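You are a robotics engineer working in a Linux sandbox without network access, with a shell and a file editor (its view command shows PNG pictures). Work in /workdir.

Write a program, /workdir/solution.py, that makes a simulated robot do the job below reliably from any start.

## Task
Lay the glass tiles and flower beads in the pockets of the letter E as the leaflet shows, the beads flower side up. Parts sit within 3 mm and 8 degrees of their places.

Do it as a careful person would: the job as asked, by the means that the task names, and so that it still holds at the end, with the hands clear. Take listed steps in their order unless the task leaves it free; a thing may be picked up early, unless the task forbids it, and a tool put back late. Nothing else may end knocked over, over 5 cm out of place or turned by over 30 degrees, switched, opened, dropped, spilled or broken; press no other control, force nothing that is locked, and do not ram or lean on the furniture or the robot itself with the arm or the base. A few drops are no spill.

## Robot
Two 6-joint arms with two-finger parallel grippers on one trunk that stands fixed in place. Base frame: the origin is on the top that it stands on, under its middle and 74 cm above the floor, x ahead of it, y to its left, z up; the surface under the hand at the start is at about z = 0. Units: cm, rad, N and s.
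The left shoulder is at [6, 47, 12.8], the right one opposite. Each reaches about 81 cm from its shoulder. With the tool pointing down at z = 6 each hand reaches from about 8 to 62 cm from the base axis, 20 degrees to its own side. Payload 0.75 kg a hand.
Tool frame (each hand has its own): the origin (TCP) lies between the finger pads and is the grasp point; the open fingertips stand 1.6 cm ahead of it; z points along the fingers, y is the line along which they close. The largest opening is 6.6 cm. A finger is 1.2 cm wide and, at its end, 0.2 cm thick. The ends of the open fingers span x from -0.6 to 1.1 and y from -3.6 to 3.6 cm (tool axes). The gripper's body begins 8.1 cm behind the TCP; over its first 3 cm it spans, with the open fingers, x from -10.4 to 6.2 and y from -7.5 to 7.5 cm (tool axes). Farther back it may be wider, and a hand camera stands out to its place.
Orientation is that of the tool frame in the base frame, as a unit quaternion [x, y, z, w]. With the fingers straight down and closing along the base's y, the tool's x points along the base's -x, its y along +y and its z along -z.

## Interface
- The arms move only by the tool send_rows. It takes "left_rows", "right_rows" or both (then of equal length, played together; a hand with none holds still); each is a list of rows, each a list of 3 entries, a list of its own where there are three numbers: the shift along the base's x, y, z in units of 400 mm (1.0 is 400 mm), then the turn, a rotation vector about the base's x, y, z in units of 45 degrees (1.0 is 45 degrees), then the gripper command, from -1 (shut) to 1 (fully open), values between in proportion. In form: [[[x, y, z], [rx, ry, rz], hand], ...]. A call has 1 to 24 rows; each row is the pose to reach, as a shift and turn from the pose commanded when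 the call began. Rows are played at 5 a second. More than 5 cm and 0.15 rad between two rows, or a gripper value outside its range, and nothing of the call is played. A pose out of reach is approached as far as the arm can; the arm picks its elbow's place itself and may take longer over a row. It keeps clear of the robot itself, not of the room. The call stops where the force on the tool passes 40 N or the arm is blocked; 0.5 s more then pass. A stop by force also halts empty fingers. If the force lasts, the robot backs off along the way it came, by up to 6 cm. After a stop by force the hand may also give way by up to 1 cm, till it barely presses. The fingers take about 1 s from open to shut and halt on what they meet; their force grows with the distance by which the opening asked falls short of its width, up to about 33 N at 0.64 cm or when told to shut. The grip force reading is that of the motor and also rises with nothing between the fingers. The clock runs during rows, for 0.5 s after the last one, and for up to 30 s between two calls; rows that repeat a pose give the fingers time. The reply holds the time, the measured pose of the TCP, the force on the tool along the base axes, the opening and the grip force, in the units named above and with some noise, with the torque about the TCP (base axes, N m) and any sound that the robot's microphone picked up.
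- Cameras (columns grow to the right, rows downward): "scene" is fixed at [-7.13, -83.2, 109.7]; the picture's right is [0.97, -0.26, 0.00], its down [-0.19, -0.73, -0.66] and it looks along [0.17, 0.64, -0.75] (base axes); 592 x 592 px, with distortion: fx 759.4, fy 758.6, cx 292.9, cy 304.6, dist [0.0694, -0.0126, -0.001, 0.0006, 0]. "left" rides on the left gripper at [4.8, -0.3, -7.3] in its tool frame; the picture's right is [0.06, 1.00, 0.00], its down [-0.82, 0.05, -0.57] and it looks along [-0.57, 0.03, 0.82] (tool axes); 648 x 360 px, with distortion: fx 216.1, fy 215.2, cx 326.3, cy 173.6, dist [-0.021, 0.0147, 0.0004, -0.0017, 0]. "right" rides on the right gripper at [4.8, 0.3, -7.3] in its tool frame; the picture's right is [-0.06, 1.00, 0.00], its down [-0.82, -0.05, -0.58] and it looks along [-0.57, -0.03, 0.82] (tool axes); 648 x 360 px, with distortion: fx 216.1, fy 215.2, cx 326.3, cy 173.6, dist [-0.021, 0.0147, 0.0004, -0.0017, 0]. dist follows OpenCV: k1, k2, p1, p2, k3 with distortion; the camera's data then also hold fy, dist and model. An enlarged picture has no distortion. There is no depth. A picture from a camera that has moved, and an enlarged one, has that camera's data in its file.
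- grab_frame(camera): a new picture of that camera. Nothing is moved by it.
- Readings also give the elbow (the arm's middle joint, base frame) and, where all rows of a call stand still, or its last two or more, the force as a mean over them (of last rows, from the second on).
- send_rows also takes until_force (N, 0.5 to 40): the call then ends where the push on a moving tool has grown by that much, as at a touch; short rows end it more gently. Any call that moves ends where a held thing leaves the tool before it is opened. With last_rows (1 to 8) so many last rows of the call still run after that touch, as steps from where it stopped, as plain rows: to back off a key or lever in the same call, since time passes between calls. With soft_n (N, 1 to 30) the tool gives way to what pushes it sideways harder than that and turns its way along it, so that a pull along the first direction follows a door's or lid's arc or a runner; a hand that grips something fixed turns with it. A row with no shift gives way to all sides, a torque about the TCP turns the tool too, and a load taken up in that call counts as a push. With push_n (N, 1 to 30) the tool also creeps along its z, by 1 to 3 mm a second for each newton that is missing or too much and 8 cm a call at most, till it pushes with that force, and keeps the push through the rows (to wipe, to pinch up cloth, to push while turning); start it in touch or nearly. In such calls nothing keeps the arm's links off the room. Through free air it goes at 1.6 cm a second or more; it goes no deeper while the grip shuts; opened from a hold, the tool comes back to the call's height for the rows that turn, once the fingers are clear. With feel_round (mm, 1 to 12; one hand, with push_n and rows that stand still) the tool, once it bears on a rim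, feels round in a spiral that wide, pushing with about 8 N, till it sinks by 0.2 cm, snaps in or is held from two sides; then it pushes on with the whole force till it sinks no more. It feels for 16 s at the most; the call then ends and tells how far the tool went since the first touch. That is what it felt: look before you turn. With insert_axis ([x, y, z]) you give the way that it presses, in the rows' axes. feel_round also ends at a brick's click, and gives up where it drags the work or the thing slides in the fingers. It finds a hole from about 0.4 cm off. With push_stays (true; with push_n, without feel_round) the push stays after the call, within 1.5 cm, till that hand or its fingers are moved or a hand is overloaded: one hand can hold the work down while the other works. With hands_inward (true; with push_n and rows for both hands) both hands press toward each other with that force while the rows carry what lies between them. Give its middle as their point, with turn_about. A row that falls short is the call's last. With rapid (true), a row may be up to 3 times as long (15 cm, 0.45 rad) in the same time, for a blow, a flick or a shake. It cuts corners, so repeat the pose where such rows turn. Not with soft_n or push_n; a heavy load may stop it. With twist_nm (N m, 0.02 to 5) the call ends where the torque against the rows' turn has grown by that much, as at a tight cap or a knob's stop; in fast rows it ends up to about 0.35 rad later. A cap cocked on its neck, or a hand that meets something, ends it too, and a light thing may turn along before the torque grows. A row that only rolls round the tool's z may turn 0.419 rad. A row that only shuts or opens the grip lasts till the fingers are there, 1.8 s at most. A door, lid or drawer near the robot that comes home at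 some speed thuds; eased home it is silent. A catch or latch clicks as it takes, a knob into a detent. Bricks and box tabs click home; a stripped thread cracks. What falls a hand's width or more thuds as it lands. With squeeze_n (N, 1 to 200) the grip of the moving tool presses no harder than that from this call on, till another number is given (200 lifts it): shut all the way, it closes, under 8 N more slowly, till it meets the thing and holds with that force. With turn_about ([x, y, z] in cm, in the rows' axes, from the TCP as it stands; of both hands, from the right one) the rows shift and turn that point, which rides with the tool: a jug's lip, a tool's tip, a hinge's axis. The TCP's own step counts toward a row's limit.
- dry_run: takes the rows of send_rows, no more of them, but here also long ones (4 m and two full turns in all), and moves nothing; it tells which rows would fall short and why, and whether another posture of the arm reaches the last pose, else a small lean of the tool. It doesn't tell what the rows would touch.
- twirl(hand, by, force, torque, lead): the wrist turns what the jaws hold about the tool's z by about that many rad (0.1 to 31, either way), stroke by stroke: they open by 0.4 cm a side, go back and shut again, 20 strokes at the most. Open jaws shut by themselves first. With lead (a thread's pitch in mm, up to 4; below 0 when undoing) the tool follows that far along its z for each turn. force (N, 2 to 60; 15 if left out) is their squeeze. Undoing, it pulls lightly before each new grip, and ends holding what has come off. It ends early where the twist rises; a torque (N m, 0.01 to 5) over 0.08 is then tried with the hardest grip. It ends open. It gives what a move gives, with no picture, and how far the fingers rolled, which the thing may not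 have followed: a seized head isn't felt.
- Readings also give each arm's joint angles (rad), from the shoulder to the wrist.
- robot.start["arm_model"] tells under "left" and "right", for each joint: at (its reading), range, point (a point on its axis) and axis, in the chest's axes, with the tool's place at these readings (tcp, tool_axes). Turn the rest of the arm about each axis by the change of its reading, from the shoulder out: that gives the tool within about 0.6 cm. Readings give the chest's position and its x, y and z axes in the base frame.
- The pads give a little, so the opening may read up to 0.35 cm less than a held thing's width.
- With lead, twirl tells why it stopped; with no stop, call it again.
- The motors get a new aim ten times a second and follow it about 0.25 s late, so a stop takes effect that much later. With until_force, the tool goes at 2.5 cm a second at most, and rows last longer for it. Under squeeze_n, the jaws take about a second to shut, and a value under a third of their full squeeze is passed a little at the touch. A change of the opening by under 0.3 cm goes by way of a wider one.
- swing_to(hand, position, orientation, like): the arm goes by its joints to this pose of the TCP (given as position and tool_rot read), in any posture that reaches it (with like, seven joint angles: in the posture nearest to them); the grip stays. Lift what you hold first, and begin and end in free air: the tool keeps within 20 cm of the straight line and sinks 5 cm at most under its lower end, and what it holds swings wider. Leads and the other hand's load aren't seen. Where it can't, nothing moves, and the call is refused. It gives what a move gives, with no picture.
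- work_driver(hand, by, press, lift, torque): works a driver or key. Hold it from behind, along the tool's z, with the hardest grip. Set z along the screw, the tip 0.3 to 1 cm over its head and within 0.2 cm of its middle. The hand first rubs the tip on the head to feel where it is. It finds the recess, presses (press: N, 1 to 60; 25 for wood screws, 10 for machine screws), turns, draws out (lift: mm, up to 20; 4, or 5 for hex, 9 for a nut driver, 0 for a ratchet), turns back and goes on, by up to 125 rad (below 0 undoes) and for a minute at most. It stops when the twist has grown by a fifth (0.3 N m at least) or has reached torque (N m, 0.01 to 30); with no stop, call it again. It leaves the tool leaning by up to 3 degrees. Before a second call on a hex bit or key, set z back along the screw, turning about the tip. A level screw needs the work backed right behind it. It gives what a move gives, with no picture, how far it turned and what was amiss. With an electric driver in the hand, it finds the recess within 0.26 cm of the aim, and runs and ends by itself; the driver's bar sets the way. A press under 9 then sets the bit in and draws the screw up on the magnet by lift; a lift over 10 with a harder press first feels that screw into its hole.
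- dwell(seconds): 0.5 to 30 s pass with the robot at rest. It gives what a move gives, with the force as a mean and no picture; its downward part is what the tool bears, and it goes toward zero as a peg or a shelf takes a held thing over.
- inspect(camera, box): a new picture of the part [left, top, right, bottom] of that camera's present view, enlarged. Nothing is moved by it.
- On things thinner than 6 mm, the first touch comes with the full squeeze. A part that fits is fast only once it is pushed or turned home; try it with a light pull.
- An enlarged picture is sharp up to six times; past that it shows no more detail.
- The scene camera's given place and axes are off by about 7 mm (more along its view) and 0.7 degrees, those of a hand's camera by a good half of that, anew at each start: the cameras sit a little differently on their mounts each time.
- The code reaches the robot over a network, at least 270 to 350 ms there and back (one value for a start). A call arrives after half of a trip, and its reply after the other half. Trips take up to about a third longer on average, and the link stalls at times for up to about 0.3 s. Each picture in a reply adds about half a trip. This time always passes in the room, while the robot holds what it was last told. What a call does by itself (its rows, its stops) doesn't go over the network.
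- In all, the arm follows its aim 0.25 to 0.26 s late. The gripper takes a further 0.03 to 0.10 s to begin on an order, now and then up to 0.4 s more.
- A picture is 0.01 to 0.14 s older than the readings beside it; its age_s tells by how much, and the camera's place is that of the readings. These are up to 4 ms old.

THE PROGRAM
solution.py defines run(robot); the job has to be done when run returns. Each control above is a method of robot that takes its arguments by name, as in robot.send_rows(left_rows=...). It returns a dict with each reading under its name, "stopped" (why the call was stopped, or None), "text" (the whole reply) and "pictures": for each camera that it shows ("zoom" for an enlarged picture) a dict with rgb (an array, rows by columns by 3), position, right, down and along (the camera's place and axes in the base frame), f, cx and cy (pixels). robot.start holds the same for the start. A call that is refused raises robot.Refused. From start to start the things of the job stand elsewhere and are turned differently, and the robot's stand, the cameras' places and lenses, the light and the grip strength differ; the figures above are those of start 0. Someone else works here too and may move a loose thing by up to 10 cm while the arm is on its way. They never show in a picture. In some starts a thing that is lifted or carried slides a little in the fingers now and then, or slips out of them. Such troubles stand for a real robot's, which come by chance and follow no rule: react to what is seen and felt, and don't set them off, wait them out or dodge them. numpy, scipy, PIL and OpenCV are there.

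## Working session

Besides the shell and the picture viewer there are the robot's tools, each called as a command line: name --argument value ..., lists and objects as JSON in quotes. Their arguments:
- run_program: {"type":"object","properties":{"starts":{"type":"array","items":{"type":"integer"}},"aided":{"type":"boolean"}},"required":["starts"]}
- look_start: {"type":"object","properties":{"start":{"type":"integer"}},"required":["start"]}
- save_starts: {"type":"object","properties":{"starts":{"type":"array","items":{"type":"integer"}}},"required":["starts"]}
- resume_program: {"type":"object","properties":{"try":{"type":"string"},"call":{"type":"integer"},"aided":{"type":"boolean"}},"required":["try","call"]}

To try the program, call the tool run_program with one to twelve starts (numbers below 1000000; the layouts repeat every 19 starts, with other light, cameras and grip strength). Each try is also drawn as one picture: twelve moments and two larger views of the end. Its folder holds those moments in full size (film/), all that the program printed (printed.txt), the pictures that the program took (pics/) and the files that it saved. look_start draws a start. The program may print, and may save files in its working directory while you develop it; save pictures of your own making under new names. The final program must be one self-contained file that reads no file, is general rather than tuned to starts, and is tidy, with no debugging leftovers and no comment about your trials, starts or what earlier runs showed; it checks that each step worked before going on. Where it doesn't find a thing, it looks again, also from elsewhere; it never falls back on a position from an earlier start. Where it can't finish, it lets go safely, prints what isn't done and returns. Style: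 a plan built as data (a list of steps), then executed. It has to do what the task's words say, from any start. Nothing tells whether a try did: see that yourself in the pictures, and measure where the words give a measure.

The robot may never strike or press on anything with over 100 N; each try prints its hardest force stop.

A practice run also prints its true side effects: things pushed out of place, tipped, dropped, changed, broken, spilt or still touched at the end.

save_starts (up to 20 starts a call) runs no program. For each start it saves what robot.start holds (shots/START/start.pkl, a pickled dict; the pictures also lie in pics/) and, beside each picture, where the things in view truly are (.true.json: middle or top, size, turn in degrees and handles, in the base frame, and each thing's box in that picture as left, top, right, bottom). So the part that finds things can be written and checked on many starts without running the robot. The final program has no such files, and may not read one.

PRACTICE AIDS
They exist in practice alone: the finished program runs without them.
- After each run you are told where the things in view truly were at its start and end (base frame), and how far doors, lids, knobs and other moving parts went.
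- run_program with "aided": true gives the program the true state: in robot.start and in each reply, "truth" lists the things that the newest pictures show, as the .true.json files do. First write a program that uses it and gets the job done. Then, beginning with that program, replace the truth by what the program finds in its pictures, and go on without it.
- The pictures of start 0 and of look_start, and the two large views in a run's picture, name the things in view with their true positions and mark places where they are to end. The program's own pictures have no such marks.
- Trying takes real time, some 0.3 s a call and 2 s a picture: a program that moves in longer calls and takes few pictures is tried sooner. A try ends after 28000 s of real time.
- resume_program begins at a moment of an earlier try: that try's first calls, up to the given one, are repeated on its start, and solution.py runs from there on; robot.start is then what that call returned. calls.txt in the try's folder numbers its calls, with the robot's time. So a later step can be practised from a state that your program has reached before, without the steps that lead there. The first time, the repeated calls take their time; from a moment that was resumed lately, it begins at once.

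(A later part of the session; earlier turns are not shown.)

```bash
cd /workdir && wc -l dev/p*.py && cat dev/p0_head.py dev/p1_geom.py dev/p2_vision.py
```

```text
   14 dev/p0_head.py
   76 dev/p1_geom.py
  135 dev/p2_vision.py
  110 dev/p3_models.py
  235 dev/p3b_parts.py
  223 dev/p4_arm.py
  211 dev/p5_table.py
  597 dev/p6_job.py
   45 dev/p9_dev.py
   37 dev/probe_fr.py
 1683 total
"""Lay the tiles and flower beads into the pockets of the letter E.

Lengths are in cm, angles in rad, and poses are 4 x 4 matrices.
"""
from collections import namedtuple
from functools import lru_cache, partial
from itertools import product

import cv2
import numpy as np
from numpy.linalg import inv, norm
from scipy.optimize import least_squares, linear_sum_assignment
from scipy.spatial.transform import Rotation


# ------------------------------------------------------------------ geometry

def pose(rot=np.eye(3), at=(0, 0, 0)):
    T = np.eye(4)
    T[:3, :3], T[:3, 3] = rot, at
    return T


def shift(x=0.0, y=0.0, z=0.0):
    return pose(at=(x, y, z))


def carry(T, points):
    return np.asarray(points, float) @ T[:3, :3].T + T[:3, 3]


def rot_y(a):
    return np.array([[np.cos(a), 0, np.sin(a)], [0, 1, 0], [-np.sin(a), 0, np.cos(a)]])


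def rot_z(a):
    return np.array([[np.cos(a), -np.sin(a), 0], [np.sin(a), np.cos(a), 0], [0, 0, 1]])


def rotvec(R):
    return Rotation.from_matrix(R).as_rotvec()


def twist(v):
    """The pose of a shift v[:3] and a rotation vector v[3:]."""
    return pose(Rotation.from_rotvec(v[3:]).as_matrix(), v[:3])


def untwist(T):
    return np.r_[T[:3, 3], rotvec(T[:3, :3])]


def wrap(a, period=2 * np.pi):
    return (a + period / 2) % period - period / 2


def yaw_of(T):
    return np.arctan2(-T[0, 1], T[1, 1])


def tilt_of(T):
    return np.arccos(np.clip(T[2, 2], -1, 1))


def flat(x, y, z, yaw):
    return pose(rot_z(yaw), (x, y, z))


def level(T, z=None):
    return flat(T[0, 3], T[1, 3], T[2, 3] if z is None else z, yaw_of(T))


def apart(a, b):
    """The level distance between two poses."""
    return norm((a - b)[:2, 3])


def turned_like(T, yaw, period):
    """The same pose of a symmetric thing, with its frame turned as near as can be to a yaw."""
    return T @ flat(0, 0, 0, period * np.round(wrap(yaw - yaw_of(T)) / period))


def pointing(at, yaw, lean=0.0):
    """A hand pointing down; with a lean it points towards its yaw and away from its camera."""
    return pose(rot_z(yaw) @ rot_y(np.pi - lean), at)


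def grid(*axes):
    return np.stack(np.meshgrid(*axes, indexing='ij'), -1).reshape(-1, len(axes))


# ------------------------------------------------------------------ pictures and edge fitting

class Picture:
    """An undistorted picture with the pose of its camera."""

    def __init__(self, data):
        self.rgb = np.ascontiguousarray(data['rgb'])
        self.f, self.centre = data['f'], np.array([data['cx'], data['cy']])
        axes = np.array([data['right'], data['down'], data['along']]).T
        self.pose = pose(Rotation.from_matrix(axes).as_matrix(), data['position'])
        self.soft = cv2.GaussianBlur(self.rgb.astype(np.float32) + 15, (0, 0), 0.8)
        self.log, self.fingers = np.log(self.soft), []

    def pixels(self, points):
        """Pixels of points that are given in the camera's frame."""
        return points[..., :2] / np.maximum(points[..., 2:], 0.5) * self.f + self.centre

    def grounded(self, T, z):
        """A pose in the camera's frame, moved along the line of sight to a known height and levelled."""
        sight = self.pose[:3, :3] @ T[:3, 3]
        return flat(*self.pose[:3, 3] + sight * (z - self.pose[2, 3]) / sight[2], yaw_of(self.pose @ T))

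    def inside(self, uv, border=3):
        high, wide = self.rgb.shape[:2]
        return ((uv >= border) & (uv < [wide - border, high - border])).all(-1)

    def mask(self, bodies, grow=0):
        """Pixels covered by convex bodies, each given by its corners in the camera's frame."""
        mask = np.zeros(self.rgb.shape[:2], np.uint8)
        for corners in bodies:
            if corners[:, 2].min() > 0.5:
                cv2.fillConvexPoly(mask, cv2.convexHull(np.round(self.pixels(corners)).astype(np.int32)), 1)
        return cv2.dilate(mask, np.ones((2 * grow + 1,) * 2, np.uint8))


def sample(image, uv):
    """Values of an image at an array of pixels."""
    rows = np.asarray(uv, np.float32).reshape(-1, 2)
    padded = np.resize(rows, (len(rows) // 512 + 1, 512, 2))
    values = cv2.remap(image, padded, None, cv2.INTER_LINEAR, borderMode=cv2.BORDER_REPLICATE)
    return values.reshape(-1, *image.shape[2:])[:len(rows)].reshape(*uv.shape[:-1], *image.shape[2:])


def along(corners, step, margin, closed=True):
    """Points on a polyline as rows of position and direction."""
    corners = np.asarray(corners, float)
    rows = []
    for a, b in zip(corners, np.roll(corners, -1, 0) if closed else corners[1:]):
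        length = norm(b - a)
        count = max(int(length / step), 1)
        spots = np.linspace(margin, length - margin, count) if count > 1 else [length / 2]
        rows += [np.r_[a + (b - a) * s / length, (b - a) / length] for s in spots]
    return np.array(rows)


def project_edges(pic, poses, edges):
    """Camera-frame points, pixels and picture normals of edge points, for one pose or many."""
    turn = np.swapaxes(poses[..., :3, :3], -1, -2)
    points = edges[:, :3] @ turn + poses[..., None, :3, 3]
    uv = pic.pixels(points)
    step = pic.pixels(points + 0.01 * edges[:, 3:] @ turn) - uv
    normal = step[..., ::-1] * [-1, 1] / (norm(step, axis=-1, keepdims=True) + 1e-9)
    return points, uv, normal


def contrast(before, after, sided):
    """Strength of an edge. A sided one must be brighter on its left; any other only has to differ."""
    step = before - after
    return 0.7 * step[..., 2] + 0.3 * step[..., 1] if sided else np.sqrt((step ** 2).mean(-1))


def nearby(T, spans, steps):
    """Poses round T, shifted along its x and y, raised along the line of sight and turned."""
    offsets = grid(*[np.arange(-int(span / step), int(span / step) + 1) * step for span, step in zip(spans, steps)])
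    sight = inv(T)[:3, 3]
    poses = np.tile(np.eye(4), (len(offsets), 1, 1))
    poses[:, :3, :3] = Rotation.from_euler('z', offsets[:, 3:]).as_matrix()
    poses[:, :3, 3] = offsets[:, :3] * [1, 1, 0] + offsets[:, 2:3] * sight / max(sight[2], 1)
    return T @ poses, offsets


def score_poses(pic, poses, edges, reach, cap, sided=False, hidden=None):
    """Mean edge strength, capped per point, for each of many poses in the camera's frame."""
    image = cv2.GaussianBlur(pic.log, (0, 0), 0.5 * reach)
    scores = []
    for first in range(0, len(poses), 2000):
        _, uv, normal = project_edges(pic, poses[first:first + 2000], edges)
        strength = contrast(sample(image, uv - reach * normal), sample(image, uv + reach * normal), sided)
        seen = pic.inside(uv) if hidden is None else pic.inside(uv) & (sample(hidden, uv) == 0)
        scores.append(np.where(seen, np.tanh(strength / cap), 0.2).mean(1))
    return np.concatenate(scores)


Fit = namedtuple('Fit', 'pose found share score')


def fit_edges(pic, start, model, sigma, ranges, floor, sided=False, hidden=None, prior=None):
    """Pull a model's pose in the camera's frame onto the picture's edges.

    model(pose) gives the edge points that face the camera. sigma says how far each of the six
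    freedoms, in the axes of the prior pose, is expected to stray from that pose.
    """
    T, prior = start, start if prior is None else prior
    stiffness = np.diag(1 / np.square(sigma))
    for reach in ranges:
        points, uv, normal = project_edges(pic, T, model(T))
        seen = pic.inside(uv) & (points[:, 2] > 1)
        if hidden is not None:
            seen &= sample(hidden, uv) == 0
        if seen.sum() < 8:
            return Fit(T, 0, 0.0, 0.0)
        points, uv, normal = points[seen], uv[seen], normal[seen]
        steps = np.arange(-reach - 1.5, reach + 1.6, 0.5)
        profile = sample(pic.soft, uv[:, None] + steps[:, None] * normal[:, None])
        profile /= profile.mean(1, keepdims=True)
        strength, steps = contrast(profile[:, :-4], profile[:, 4:], sided), steps[3:-3]
        low, mid, high = strength[:, :-2], strength[:, 1:-1], strength[:, 2:]
        peaks = np.where((mid >= low) & (mid >= high) & (mid > floor), np.tanh(mid / (4 * floor)) + 0.2 * mid, 0)
        best = np.arange(len(uv)), np.argmax(peaks * np.exp(-(steps / reach) ** 2), 1)
        bend = np.minimum(low[best] + high[best] - 2 * mid[best], -1e-6)
        offset = steps[best[1]] + np.clip(0.25 * (low[best] - high[best]) / bend, -0.25, 0.25)
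        found = peaks[best] > 0
        pull = pic.f / points[:, 2:] * np.c_[normal, -(normal * points[:, :2]).sum(1) / points[:, 2]]
        J = np.c_[pull @ prior[:3, :3], np.cross(points - T[:3, 3], pull) @ prior[:3, :3]]
        away, move = untwist(inv(prior) @ T), np.zeros(6)
        for width in (0.6, 0.4, 0.3, 0.25, 0.25):
            weight = found / (1 + ((offset - J @ move) / (width * reach)) ** 2) ** 2 / (0.4 * reach) ** 2
            information = J.T @ (J * weight[:, None]) + stiffness
            move = np.linalg.solve(information, J.T @ (weight * offset) - stiffness @ away)
        local = inv(prior) @ T
        T = prior @ pose(twist(move)[:3, :3] @ local[:3, :3], local[:3, 3] + move[:3])
    miss = np.where(found, np.abs(offset - J @ move), np.inf)
    return Fit(T, int((miss < 1).sum()), np.mean(miss < 1), np.mean(np.exp(-miss ** 2) * np.tanh(mid[best] / (3 * floor))))
```

```bash
cd /workdir && cat dev/p3_models.py dev/p3b_parts.py
```

```text
# ------------------------------------------------------------------ the letter

SQUARE = np.array([(-1, -1, 0), (1, -1, 0), (1, 1, 0), (-1, 1, 0)], float)
POCKETS = [(row, col) for row in range(7) for col in range(4) if col == 0 or row % 3 == 0]
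LETTER_TOP, POCKET_HALF, POCKET_DEPTH = 2.5, 1.2, 0.45
OUTLINE = np.array([(-6.6, -11.1, 0), (6.6, -11.1, 0), (6.6, -6.9, 0), (-2.4, -6.9, 0), (-2.4, -2.1, 0),
                    (6.6, -2.1, 0), (6.6, 2.1, 0), (-2.4, 2.1, 0), (-2.4, 6.9, 0), (6.6, 6.9, 0),
                    (6.6, 11.1, 0), (-6.6, 11.1, 0)])


def pocket_at(pocket):
    """The middle of a pocket's rim in the letter's frame, whose origin is the middle of its top."""
    return np.array([-4.5 + 3 * pocket[1], 9.0 - 3 * pocket[0], 0])


def seat_in_letter(pocket):
    return shift(*pocket_at(pocket) - [0, 0, POCKET_DEPTH])


LETTER_BARS = [np.array([(x, y, z) for x in xs for y in ys for z in (-LETTER_TOP, 0)])
               for xs, ys in (((-6.6, -2.4), (-11.1, 11.1)), ((-6.6, 6.6), (-11.1, -6.9)),
                              ((-6.6, 6.6), (-2.1, 2.1)), ((-6.6, 6.6), (6.9, 11.1)))]
OUTER_EDGES = along(OUTLINE, 0.3, 0.2)
LETTER_EDGES = np.vstack([OUTER_EDGES] + [along(pocket_at(p) + POCKET_HALF * SQUARE[::-1], 0.3, 0.25) for p in POCKETS])


def letter_edges(T, filled):
    """The crisp edges: rims whose wall is turned away, and the end of the pale band on the outer walls."""
    camera = inv(T)[:3, 3]
    view = camera - LETTER_EDGES[:, :3]
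    facing = (view * np.cross(LETTER_EDGES[:, 3:], [0, 0, 1])).sum(1) / norm(view, axis=1)
    band = OUTER_EDGES[facing[:len(OUTER_EDGES)] > 0.2] - [0, 0, 0.55, 0, 0, 0]
    edges = np.vstack([LETTER_EDGES[facing < 0], band[::2]])
    for pocket in filled:
        for z in (0.1, 0.45, 0.8):
            sight = edges[:, :3] + (camera - edges[:, :3]) * (z - edges[:, 2:3]) / (camera[2] - edges[:, 2:3])
            edges = edges[np.abs(sight - pocket_at(pocket))[:, :2].max(1) > POCKET_HALF + 0.1]
    return edges


def fit_letter(pic, guess, doubt, hidden, filled=()):
    """The letter's pose in the camera's frame, looked for within doubt cm of a guess."""
    aim = inv(guess) @ pose(at=(0, -0.2 * guess[2, 3], guess[2, 3]))
    pivot = shift(*np.clip(aim[:2, 3], [-6, -10], [6, 10]))
    per_cm = pic.f / norm((guess @ pivot)[:3, 3])
    step, careful = max(0.2, doubt / 10), doubt > 0.7
    poses = nearby(guess @ pivot, (doubt, doubt, 0, 0.11 * careful), (step, step, 1, 0.05))[0] @ inv(pivot)
    edges = letter_edges(guess, filled)
    scores = score_poses(pic, poses, edges[::2], max(1.5, 0.8 * step * per_cm), 0.4, True, hidden)
    sigma = [2, 2, 1, 0.08, 0.08, 0.1] if careful else [1, 1, 0.5, 0.015, 0.015, 0.03]
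    ranges = [max(least, r * per_cm) for least, r in ((3, 0.4), (3, 0.25), (3, 0.15), (3, 0.08), (2, 0), (2, 0))]
    model = partial(letter_edges, filled=filled)
    fits = [fit_edges(pic, guess, model, sigma, ranges[2:], 0.1, True, hidden)]
    for _ in range(4 if careful else 1):
        start = poses[np.argmax(scores)]
        scores[norm(poses[:, :3, 3] - start[:3, 3], axis=1) < 0.6] = -1
        fits.append(fit_edges(pic, start, model, sigma, ranges, 0.1, True, hidden))
    return max(fits, key=lambda fit: fit.found * fit.share)


# ------------------------------------------------------------------ the leaflet
# It leans back on a prop. Its frame lies in the middle of its front edge, with x to its back.

LEAFLET_HALF, LEAFLET_DEEP, LEAFLET_HIGH, LEAFLET_RUN = 21.0, 19.3, 26.4, 15.25
LEAFLET = np.array([(0, 1, 0), (0, -1, 0), (LEAFLET_RUN, -1, LEAFLET_HIGH), (LEAFLET_RUN, 1, LEAFLET_HIGH),
                    (LEAFLET_DEEP, 1, 0), (LEAFLET_DEEP, -1, 0)]) * [1, LEAFLET_HALF, 1]


def fit_leaflet(pic, guess, doubt, hidden):
    """The leaflet's pose in the camera's frame, looked for within doubt cm of a guess."""
    edges, per_cm = along(LEAFLET[:4], 0.7, 0.5), pic.f / norm(guess[:3, 3])
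    poses = nearby(guess, (doubt, doubt, 0, doubt / 50), (1.2, 1.5, 1, 0.05))[0]
    scores, fits = score_poses(pic, poses, edges[::3], per_cm, 0.6, True, hidden), []
    ranges = [max(least, r * per_cm) for least, r in ((4, 1.8), (3, 1.0), (3, 0.5), (2, 0), (2, 0))]
    for _ in range(5):
        start = poses[np.argmax(scores)]
        scores[norm(poses[:, :3, 3] - start[:3, 3], axis=1) < 2.5] = -1
        fits.append(fit_edges(pic, start, lambda T: edges, [3, 3, 0.2, 0.01, 0.01, 0.1], ranges, 0.1, True, hidden))
    return max(fits, key=lambda fit: fit.found * fit.share)


# ------------------------------------------------------------------ the fingers
# The tip frame has the tool's axes and lies in the middle between the two fingertips.

TIP = shift(0.45, 0, 1.55)


def finger_outline(width):
    """Both fingertips' outline as the hand's camera sees it, with the background on the left."""
    line = np.array([(0.8, 0.81, -1.5), (0.5, 0.146, 0), (0.5, 0, 0), (-0.5, 0, 0), (-1.05, 0.156, -1.5)])
    line[:, 1] += width / 2 - 0.02
    return np.vstack([along(side, 0.08, 0.06, closed=False) for side in (line[::-1], line * [1, -1, 1])])


def finger_bodies(width):
    """Corners of the two fingers and their roots."""
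    blade = [(x, y, 0) for x in (-0.5, 0.5) for y in (0, 0.15)] + [(x, y, -4.5) for x in (-2.15, 1.4) for y in (0.47, 2.2)]
    root = [(x, y, -4.4) for x in (-2.2, 1.0) for y in (0.5, 4.6)] + [(x, y, -6.2) for x in (-2.5, 1.4) for y in (0.5, 5)]
    return [(np.array(body) + [0, width / 2, 0]) * [1, side, 1] for body in (blade, root) for side in (1, -1)]


def fit_fingers(pic, guess, width):
    """The tip frame in the camera's frame, from the fingertips' outline."""
    edges = finger_outline(width)
    spots = np.arange(-1.2, 1.21, 0.12)
    poses = np.array([shift(*g) @ guess for g in grid(spots, spots, spots[::2])])
    start = poses[np.argmax(score_poses(pic, poses, edges[::3], 0.012 * pic.f, 0.5, True))]
    return fit_edges(pic, start, lambda T: edges, [1, 1, 1, .004, .004, .006], (12, 8, 5, 3, 2), 0.08, True)



# ------------------------------------------------------------------ the parts

PART_HALF, PART_HIGH = 1.1, 1.2
HUES = {'red': 0, 'yellow': 48, 'green': 153, 'blue': 218, 'purple': 275}
BEADS = ('red', 'blue')


def circle(count):
    angles = (np.arange(count) + 0.5) * 2 * np.pi / count
    return np.c_[np.cos(angles), np.sin(angles), np.zeros(count)]


class Shape:
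    """A prism with bevelled edges. Its frame lies in the middle of its underside; sunk in a pocket, it shows no foot."""

    def __init__(self, outline, bevel, margin, drawing=np.zeros((0, 6)), sunk=False):
        self.sunk = self if sunk else Shape(outline, bevel, margin, drawing, True)
        self.round = len(outline) > 4
        self.period = np.pi / 4 if self.round else np.pi / 2
        shoulder, top = PART_HIGH - bevel, PART_HALF - bevel
        self.corners = np.vstack([outline * PART_HALF, outline * PART_HALF + [0, 0, PART_HIGH]])
        ring = along(outline, 0.12, margin)
        rings = [np.c_[ring[:, :3] * half + [0, 0, z], ring[:, 3:]]
                 for half, z in ((PART_HALF, shoulder if sunk else bevel), (PART_HALF, shoulder), (top, PART_HIGH))]
        side = np.cross(ring[:, 3:], [0, 0, 1])
        slope = (side + [0, 0, 1]) / np.sqrt(2)
        up = np.tile([0, 0, 1], (len(side), 1))
        foot, middle, rim = (ring[:, :3] for ring in rings)
        self.lines = np.c_[np.vstack(rings), np.vstack([side, slope, up])]
        self.drawing = np.c_[drawing + [0, 0, PART_HIGH, 0, 0, 0], up[:1].repeat(len(drawing), 0)]
        self.skin = np.vstack([np.c_[0.3 * foot + 0.7 * middle, side], np.c_[(middle + rim) / 2, slope],
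                               np.c_[rim * [0.8, 0.8, 1], up]])

    @staticmethod
    def facing(T, rows):
        """The rows of position and, last, face normal whose face is turned to the camera."""
        view = inv(T)[:3, 3] - rows[:, :3]
        return rows[(view * rows[:, -3:]).sum(1) > 0.12 * norm(view, axis=1)]

    def edges(self, T):
        return self.facing(T, self.lines)[:, :6]

    def details(self, T):
        """The edges together with those of the drawing on top."""
        return self.facing(T, np.vstack([self.lines, self.drawing]))[:, :6]

    def outline(self, T):
        """The edges that border on the background."""
        rings = self.lines.reshape(3, -1, 9)
        shown = ((inv(T)[:3, 3] - rings[..., :3]) * rings[..., 6:]).sum(-1) > 0
        return rings[np.argmax(shown, 0), np.arange(rings.shape[1]), :6]


PETAL_RING, PLAIN_FLOWER = 0.495, 0.6
FLOWER = np.vstack([along(0.153 * circle(8) + PETAL_RING * rot_z(k * np.pi / 4)[:, 0], 1, 0) for k in range(8)]
                   + [along(0.25 * circle(12), 1, 0)])
TILE, BEAD = Shape(SQUARE, 0.135, 0.12), Shape(circle(48), 0.088, 0, FLOWER)


def shape_of(colour):
    return BEAD if colour in BEADS else TILE


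def colour_names(image):
    """The colour of each pixel. Grey counts as white, and wood has no name."""
    hue, saturation, _ = cv2.split(cv2.cvtColor(np.float32(image), cv2.COLOR_RGB2HSV))
    names = np.array(list(HUES))[np.argmin(np.abs(wrap(hue[..., None] - list(HUES.values()), 360)), -1)]
    names[(14 < hue) & (hue < 41) & (saturation < 0.68)] = ''
    names[saturation < np.where((12 < hue) & (hue < 70), 0.38, 0.2)] = 'white'
    return names


def colour_of(rgb):
    """The colour of a set of pixels, judged by the most saturated: glare only bleaches."""
    rgb = rgb.astype(float) + 12
    saturation = 1 - rgb.min(1) / rgb.max(1)
    strong = np.median((rgb / rgb.max(1, keepdims=True))[saturation >= np.quantile(saturation, 0.7)], 0)
    return str(colour_names([[strong]])[0, 0])


def part_colour(pic, T, shape, hidden):
    uv = pic.pixels(carry(T, shape.facing(T, shape.skin)[:, :3]))
    uv = uv[pic.inside(uv) & (sample(hidden, uv) == 0)]
    return colour_of(sample(cv2.blur(pic.rgb, (2, 2)), uv)) if len(uv) > 10 else ''


def petals(pic, T):
    """A complex number: how plainly eight petals show on a bead's top, and eight times their turn."""
    ring = circle(64)
    light = sample(pic.log, pic.pixels(carry(T, PETAL_RING * ring + [0, 0, PART_HIGH])))[:, 1]
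    waves = (ring[:, 0] + 1j * ring[:, 1]) ** np.arange(4, 16)[:, None] @ light / len(ring)
    return waves[4] / (norm(waves) + 0.005)


def fit_part(pic, guess, shape, spans, sigma, hidden):
    """A part's pose in the camera's frame, looked for within spans (x, y, height, turn) of a guess."""
    per_cm = pic.f / norm(guess[:3, 3])
    turning = np.array([1, 1, 1, not shape.round])
    sigma = np.r_[sigma[:5], 1e-4 if shape.round else sigma[5]]
    steps = max(0.09, spans[0] / 9) * np.array([1, 1, 5, 1.2])
    poses, offsets = nearby(guess, spans * turning, steps)
    scores = np.zeros(len(poses))
    for turn in np.unique(offsets[:, 3]):
        same = offsets[:, 3] == turn
        scores[same] = score_poses(pic, poses[same], shape.outline(guess @ flat(0, 0, 0, turn))[::2],
                                   max(1.5, steps[0] * per_cm), 0.4, hidden=hidden)
    fine, fits = max(1.0, 0.03 * per_cm), []
    for _ in range(3):
        best = np.argmax(scores)
        scores[np.abs((offsets - offsets[best]) / steps).max(1) < 1.5] = -1
        close, shifts = nearby(poses[best], np.minimum(1.01 * steps, np.add(spans, 0.01)) * turning, steps / [3, 3, 3, 2])
        marks = score_poses(pic, close, shape.edges(poses[best])[::2], 1.3 * fine, 0.2, hidden=hidden)
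        for height in np.unique(shifts[:, 2]):
            start = close[np.argmax(np.where(shifts[:, 2] == height, marks, -1))]
            fits.append(fit_edges(pic, start, shape.edges, sigma, (2 * fine, 2, 2), 0.02, hidden=hidden))
    return max(fits, key=lambda fit: fit.score)


def fit_held(pic, seen, shape, hidden):
    """The pose of a part that may have slid or swung between the fingers since it was last seen."""
    fine, starts = max(1.0, 0.03 * pic.f / norm(seen[:3, 3])), []
    pinch = shift(z=0.9)
    slides = np.array([shift(x, 0, z) for x, z in grid(*2 * [np.arange(-0.64, 0.65, 0.08)])])
    for swing in np.radians(np.arange(-6, 7) * (7 if shape.round else 4)):
        swung = seen @ pinch @ pose(rot_y(swing)) @ inv(pinch)
        scores = score_poses(pic, swung @ slides, shape.details(swung)[::2], 1.6 * fine, 0.2, hidden=hidden)
        starts.append((scores.max() - 0.1 * abs(swing), swung @ slides[np.argmax(scores)]))
    ranges = (3 * fine, 2 * fine, 2, 2)
    fits = [fit_edges(pic, start, shape.details, (0.3, 0.1, 0.3, 0.01, 0.1, 0.05), ranges, 0.02, hidden=hidden)
            for _, start in sorted(starts, key=lambda pair: -pair[0])[:5]]
    fits = [fit for fit in fits if norm(((fit.pose - seen) @ pinch)[:3, 3]) < 0.8]
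    unmoved = fit_edges(pic, seen, shape.details, (0.1, 0.05, 0.1, 0.01, 0.03, 0.03), ranges, 0.02, hidden=hidden)
    return max(fits + [unmoved], key=lambda fit: fit.score + 0.07 * (fit is unmoved))


def fit_anyhow(pic, middle, shape, hidden):
    """Likely poses in the camera's frame of a part that lies near a line of sight, at any height and tilt."""
    per_cm, starts = pic.f / norm(middle[:3, 3]), []
    places = nearby(middle, (0.91, 0.91, 1.81, 0), (0.15, 0.15, 0.45, 1))[0]
    for tilt in np.radians([0, 14, 30, 60, 90]):
        for turn in np.arange(0, 2 * np.pi if tilt else shape.period, np.radians(30 if shape.round else 15)):
            attitude = pose(rot_z(turn) @ rot_y(tilt)) @ shift(z=-PART_HIGH / 2)
            camera = inv(middle @ attitude)[:3, 3]
            if camera[2] > 0.3 * norm(camera):
                scores = score_poses(pic, places @ attitude, shape.edges(middle @ attitude)[::3], 0.1 * per_cm, 0.3, hidden=hidden)
                starts.append((scores.max() - 0.03 * tilt, places[np.argmax(scores)] @ attitude))
    ranges = [max(2, reach * per_cm) for reach in (0.2, 0.14, 0.1, 0.06, 0, 0)]
    return [fit_edges(pic, start, shape.edges, (0.5, 0.5, 0.5, 0.15, 0.15, 1e-4 if shape.round else 0.15), ranges, 0.02, hidden=hidden)
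            for _, start in sorted(starts, key=lambda pair: -pair[0])[:24]]


# ------------------------------------------------------------------ searching the table

class Overview:
    """A picture laid out on a level plane over the table, with the cells that it shows clearly."""

    def __init__(self, pic, z, cell, hidden):
        xs, ys = np.arange(-16, 72, cell), np.arange(-64, 64, cell)
        self.cell, self.points = cell, grid(xs, ys, [z]).reshape(len(xs), len(ys), 3)
        local = carry(inv(pic.pose), self.points)
        uv, distance = pic.pixels(local), norm(local, axis=-1)
        self.seen = (pic.inside(uv) & (local[..., 2] > 1) & (sample(hidden, uv) == 0)
                     & (pic.pose[2, 3] - z > 0.36 * distance) & (pic.f > 4 * distance))
        self.soft = sample(pic.soft, uv)

    def disc(self, radius):
        return cv2.getStructuringElement(cv2.MORPH_ELLIPSE, (2 * round(radius / self.cell) + 1,) * 2)

    def shows(self, xy, radius):
        return bool(self.seen[norm(self.points[..., :2] - xy[:2], axis=-1) < radius].all())

    def spots(self):
        """Places and colours of the part-sized patches that differ from the ground all round them."""
        log = np.log(cv2.blur(self.soft, (round(1.0 / self.cell),) * 2))
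        solid = cv2.erode(self.seen.astype(np.uint8), self.disc(0.6)) > 0
        light = log.mean(-1)
        tint, steps = log - light[..., None], []
        for step in np.round(circle(16)[:, :2] * 2.6 / self.cell).astype(int):
            beside = [np.roll(layer, step, (0, 1)) for layer in (tint, light, solid)]
            change = norm(tint - beside[0], axis=-1) + 0.5 * np.maximum(light - beside[1], 0)
            steps.append(np.where(beside[2], change, np.inf))
        steps = np.sort(steps, 0)
        standing_out = np.where(solid & np.isfinite(steps[9]), steps[2], 0)
        count, labels = cv2.connectedComponents((standing_out > 0.16).astype(np.uint8))
        found = []
        for label in range(1, count):
            strength = standing_out[labels == label].max()
            patch = (labels == label) & (standing_out > 0.5 * strength)
            middle, area = self.points[patch].mean(0), patch.sum() * self.cell ** 2
            near = self.soft[self.seen & (norm(self.points - middle, axis=-1) < 1.1)] - 15
            colour = colour_of(near) if area > 1.2 and len(near) else ''
            if colour and (colour != 'white' or (strength > 0.2 and 2.2 < area < 8 and np.median(near) > 90)):
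                found.append((middle[:2], colour))
        return found

    def patches(self, colour, near):
        """The likeliest places for a part of a known colour near a point, whatever it lies on."""
        match = (colour_names(self.soft) == colour) & self.seen & (self.soft.max(-1) > (100 if colour == 'white' else 30))
        inner, outer = (cv2.filter2D(np.float32(match), -1, disc / disc.sum()) for disc in (self.disc(0.9), self.disc(2.4)))
        likely = np.where(inner > 0.4, 2 + inner - 0.7 * outer - 0.02 * norm(self.points - near, axis=-1), 0)
        found = []
        while likely.max() > 0 and len(found) < 3:
            found.append(self.points[np.unravel_index(np.argmax(likely), likely.shape)])
            likely[norm(self.points - found[-1], axis=-1) < 2.2] = 0
        return found

    def plain(self, xy):
        """Whether the ground round a place is in view and all of one kind."""
        near = norm(self.points[..., :2] - xy, axis=-1) < 3.0
        log = np.log(cv2.blur(self.soft, (3, 3))[near])
        return bool(self.seen[near].all() and np.ptp(log - log.mean(1, keepdims=True), axis=0).max() < 0.12)


def letter_guesses(pic, hidden):
    """The likeliest poses of the letter in a picture, at any place and turn."""
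    view = Overview(pic, LETTER_TOP, 0.3, hidden)
    pale, seen = np.log(view.soft[..., 2]), view.seen.astype(np.float32)
    detail = [cv2.GaussianBlur(pale * seen, (0, 0), size) / (cv2.GaussianBlur(seen, (0, 0), size) + 1e-6) for size in (1, 5)]
    image = (np.tanh((detail[0] - detail[1]) / 0.2) * seen).astype(np.float32)
    guesses = []
    for yaw in np.radians(np.arange(0, 360, 4)):
        drawing = np.zeros((95, 95), np.float32)
        for corners, shade in [(OUTLINE, 1)] + [(pocket_at(p) + POCKET_HALF * SQUARE, 0.3) for p in POCKETS]:
            cells = (corners @ rot_z(yaw).T)[:, 1::-1] / view.cell + 47
            cv2.fillPoly(drawing, [np.round(16 * cells).astype(np.int32)], shade, shift=4)
        match = cv2.filter2D(image, -1, cv2.GaussianBlur(drawing, (0, 0), 1) - cv2.GaussianBlur(drawing, (0, 0), 5))
        best = np.unravel_index(np.argmax(match), match.shape)
        guesses.append((match[best], flat(*view.points[best], yaw)))
    chosen = []
    for _, guess in sorted(guesses, key=lambda pair: -pair[0]):
        if all(np.abs(untwist(inv(guess) @ other) * [1, 1, 1, 9, 9, 9]).max() > 1.5 for other in chosen):
            chosen.append(guess)
    return chosen[:4]
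```

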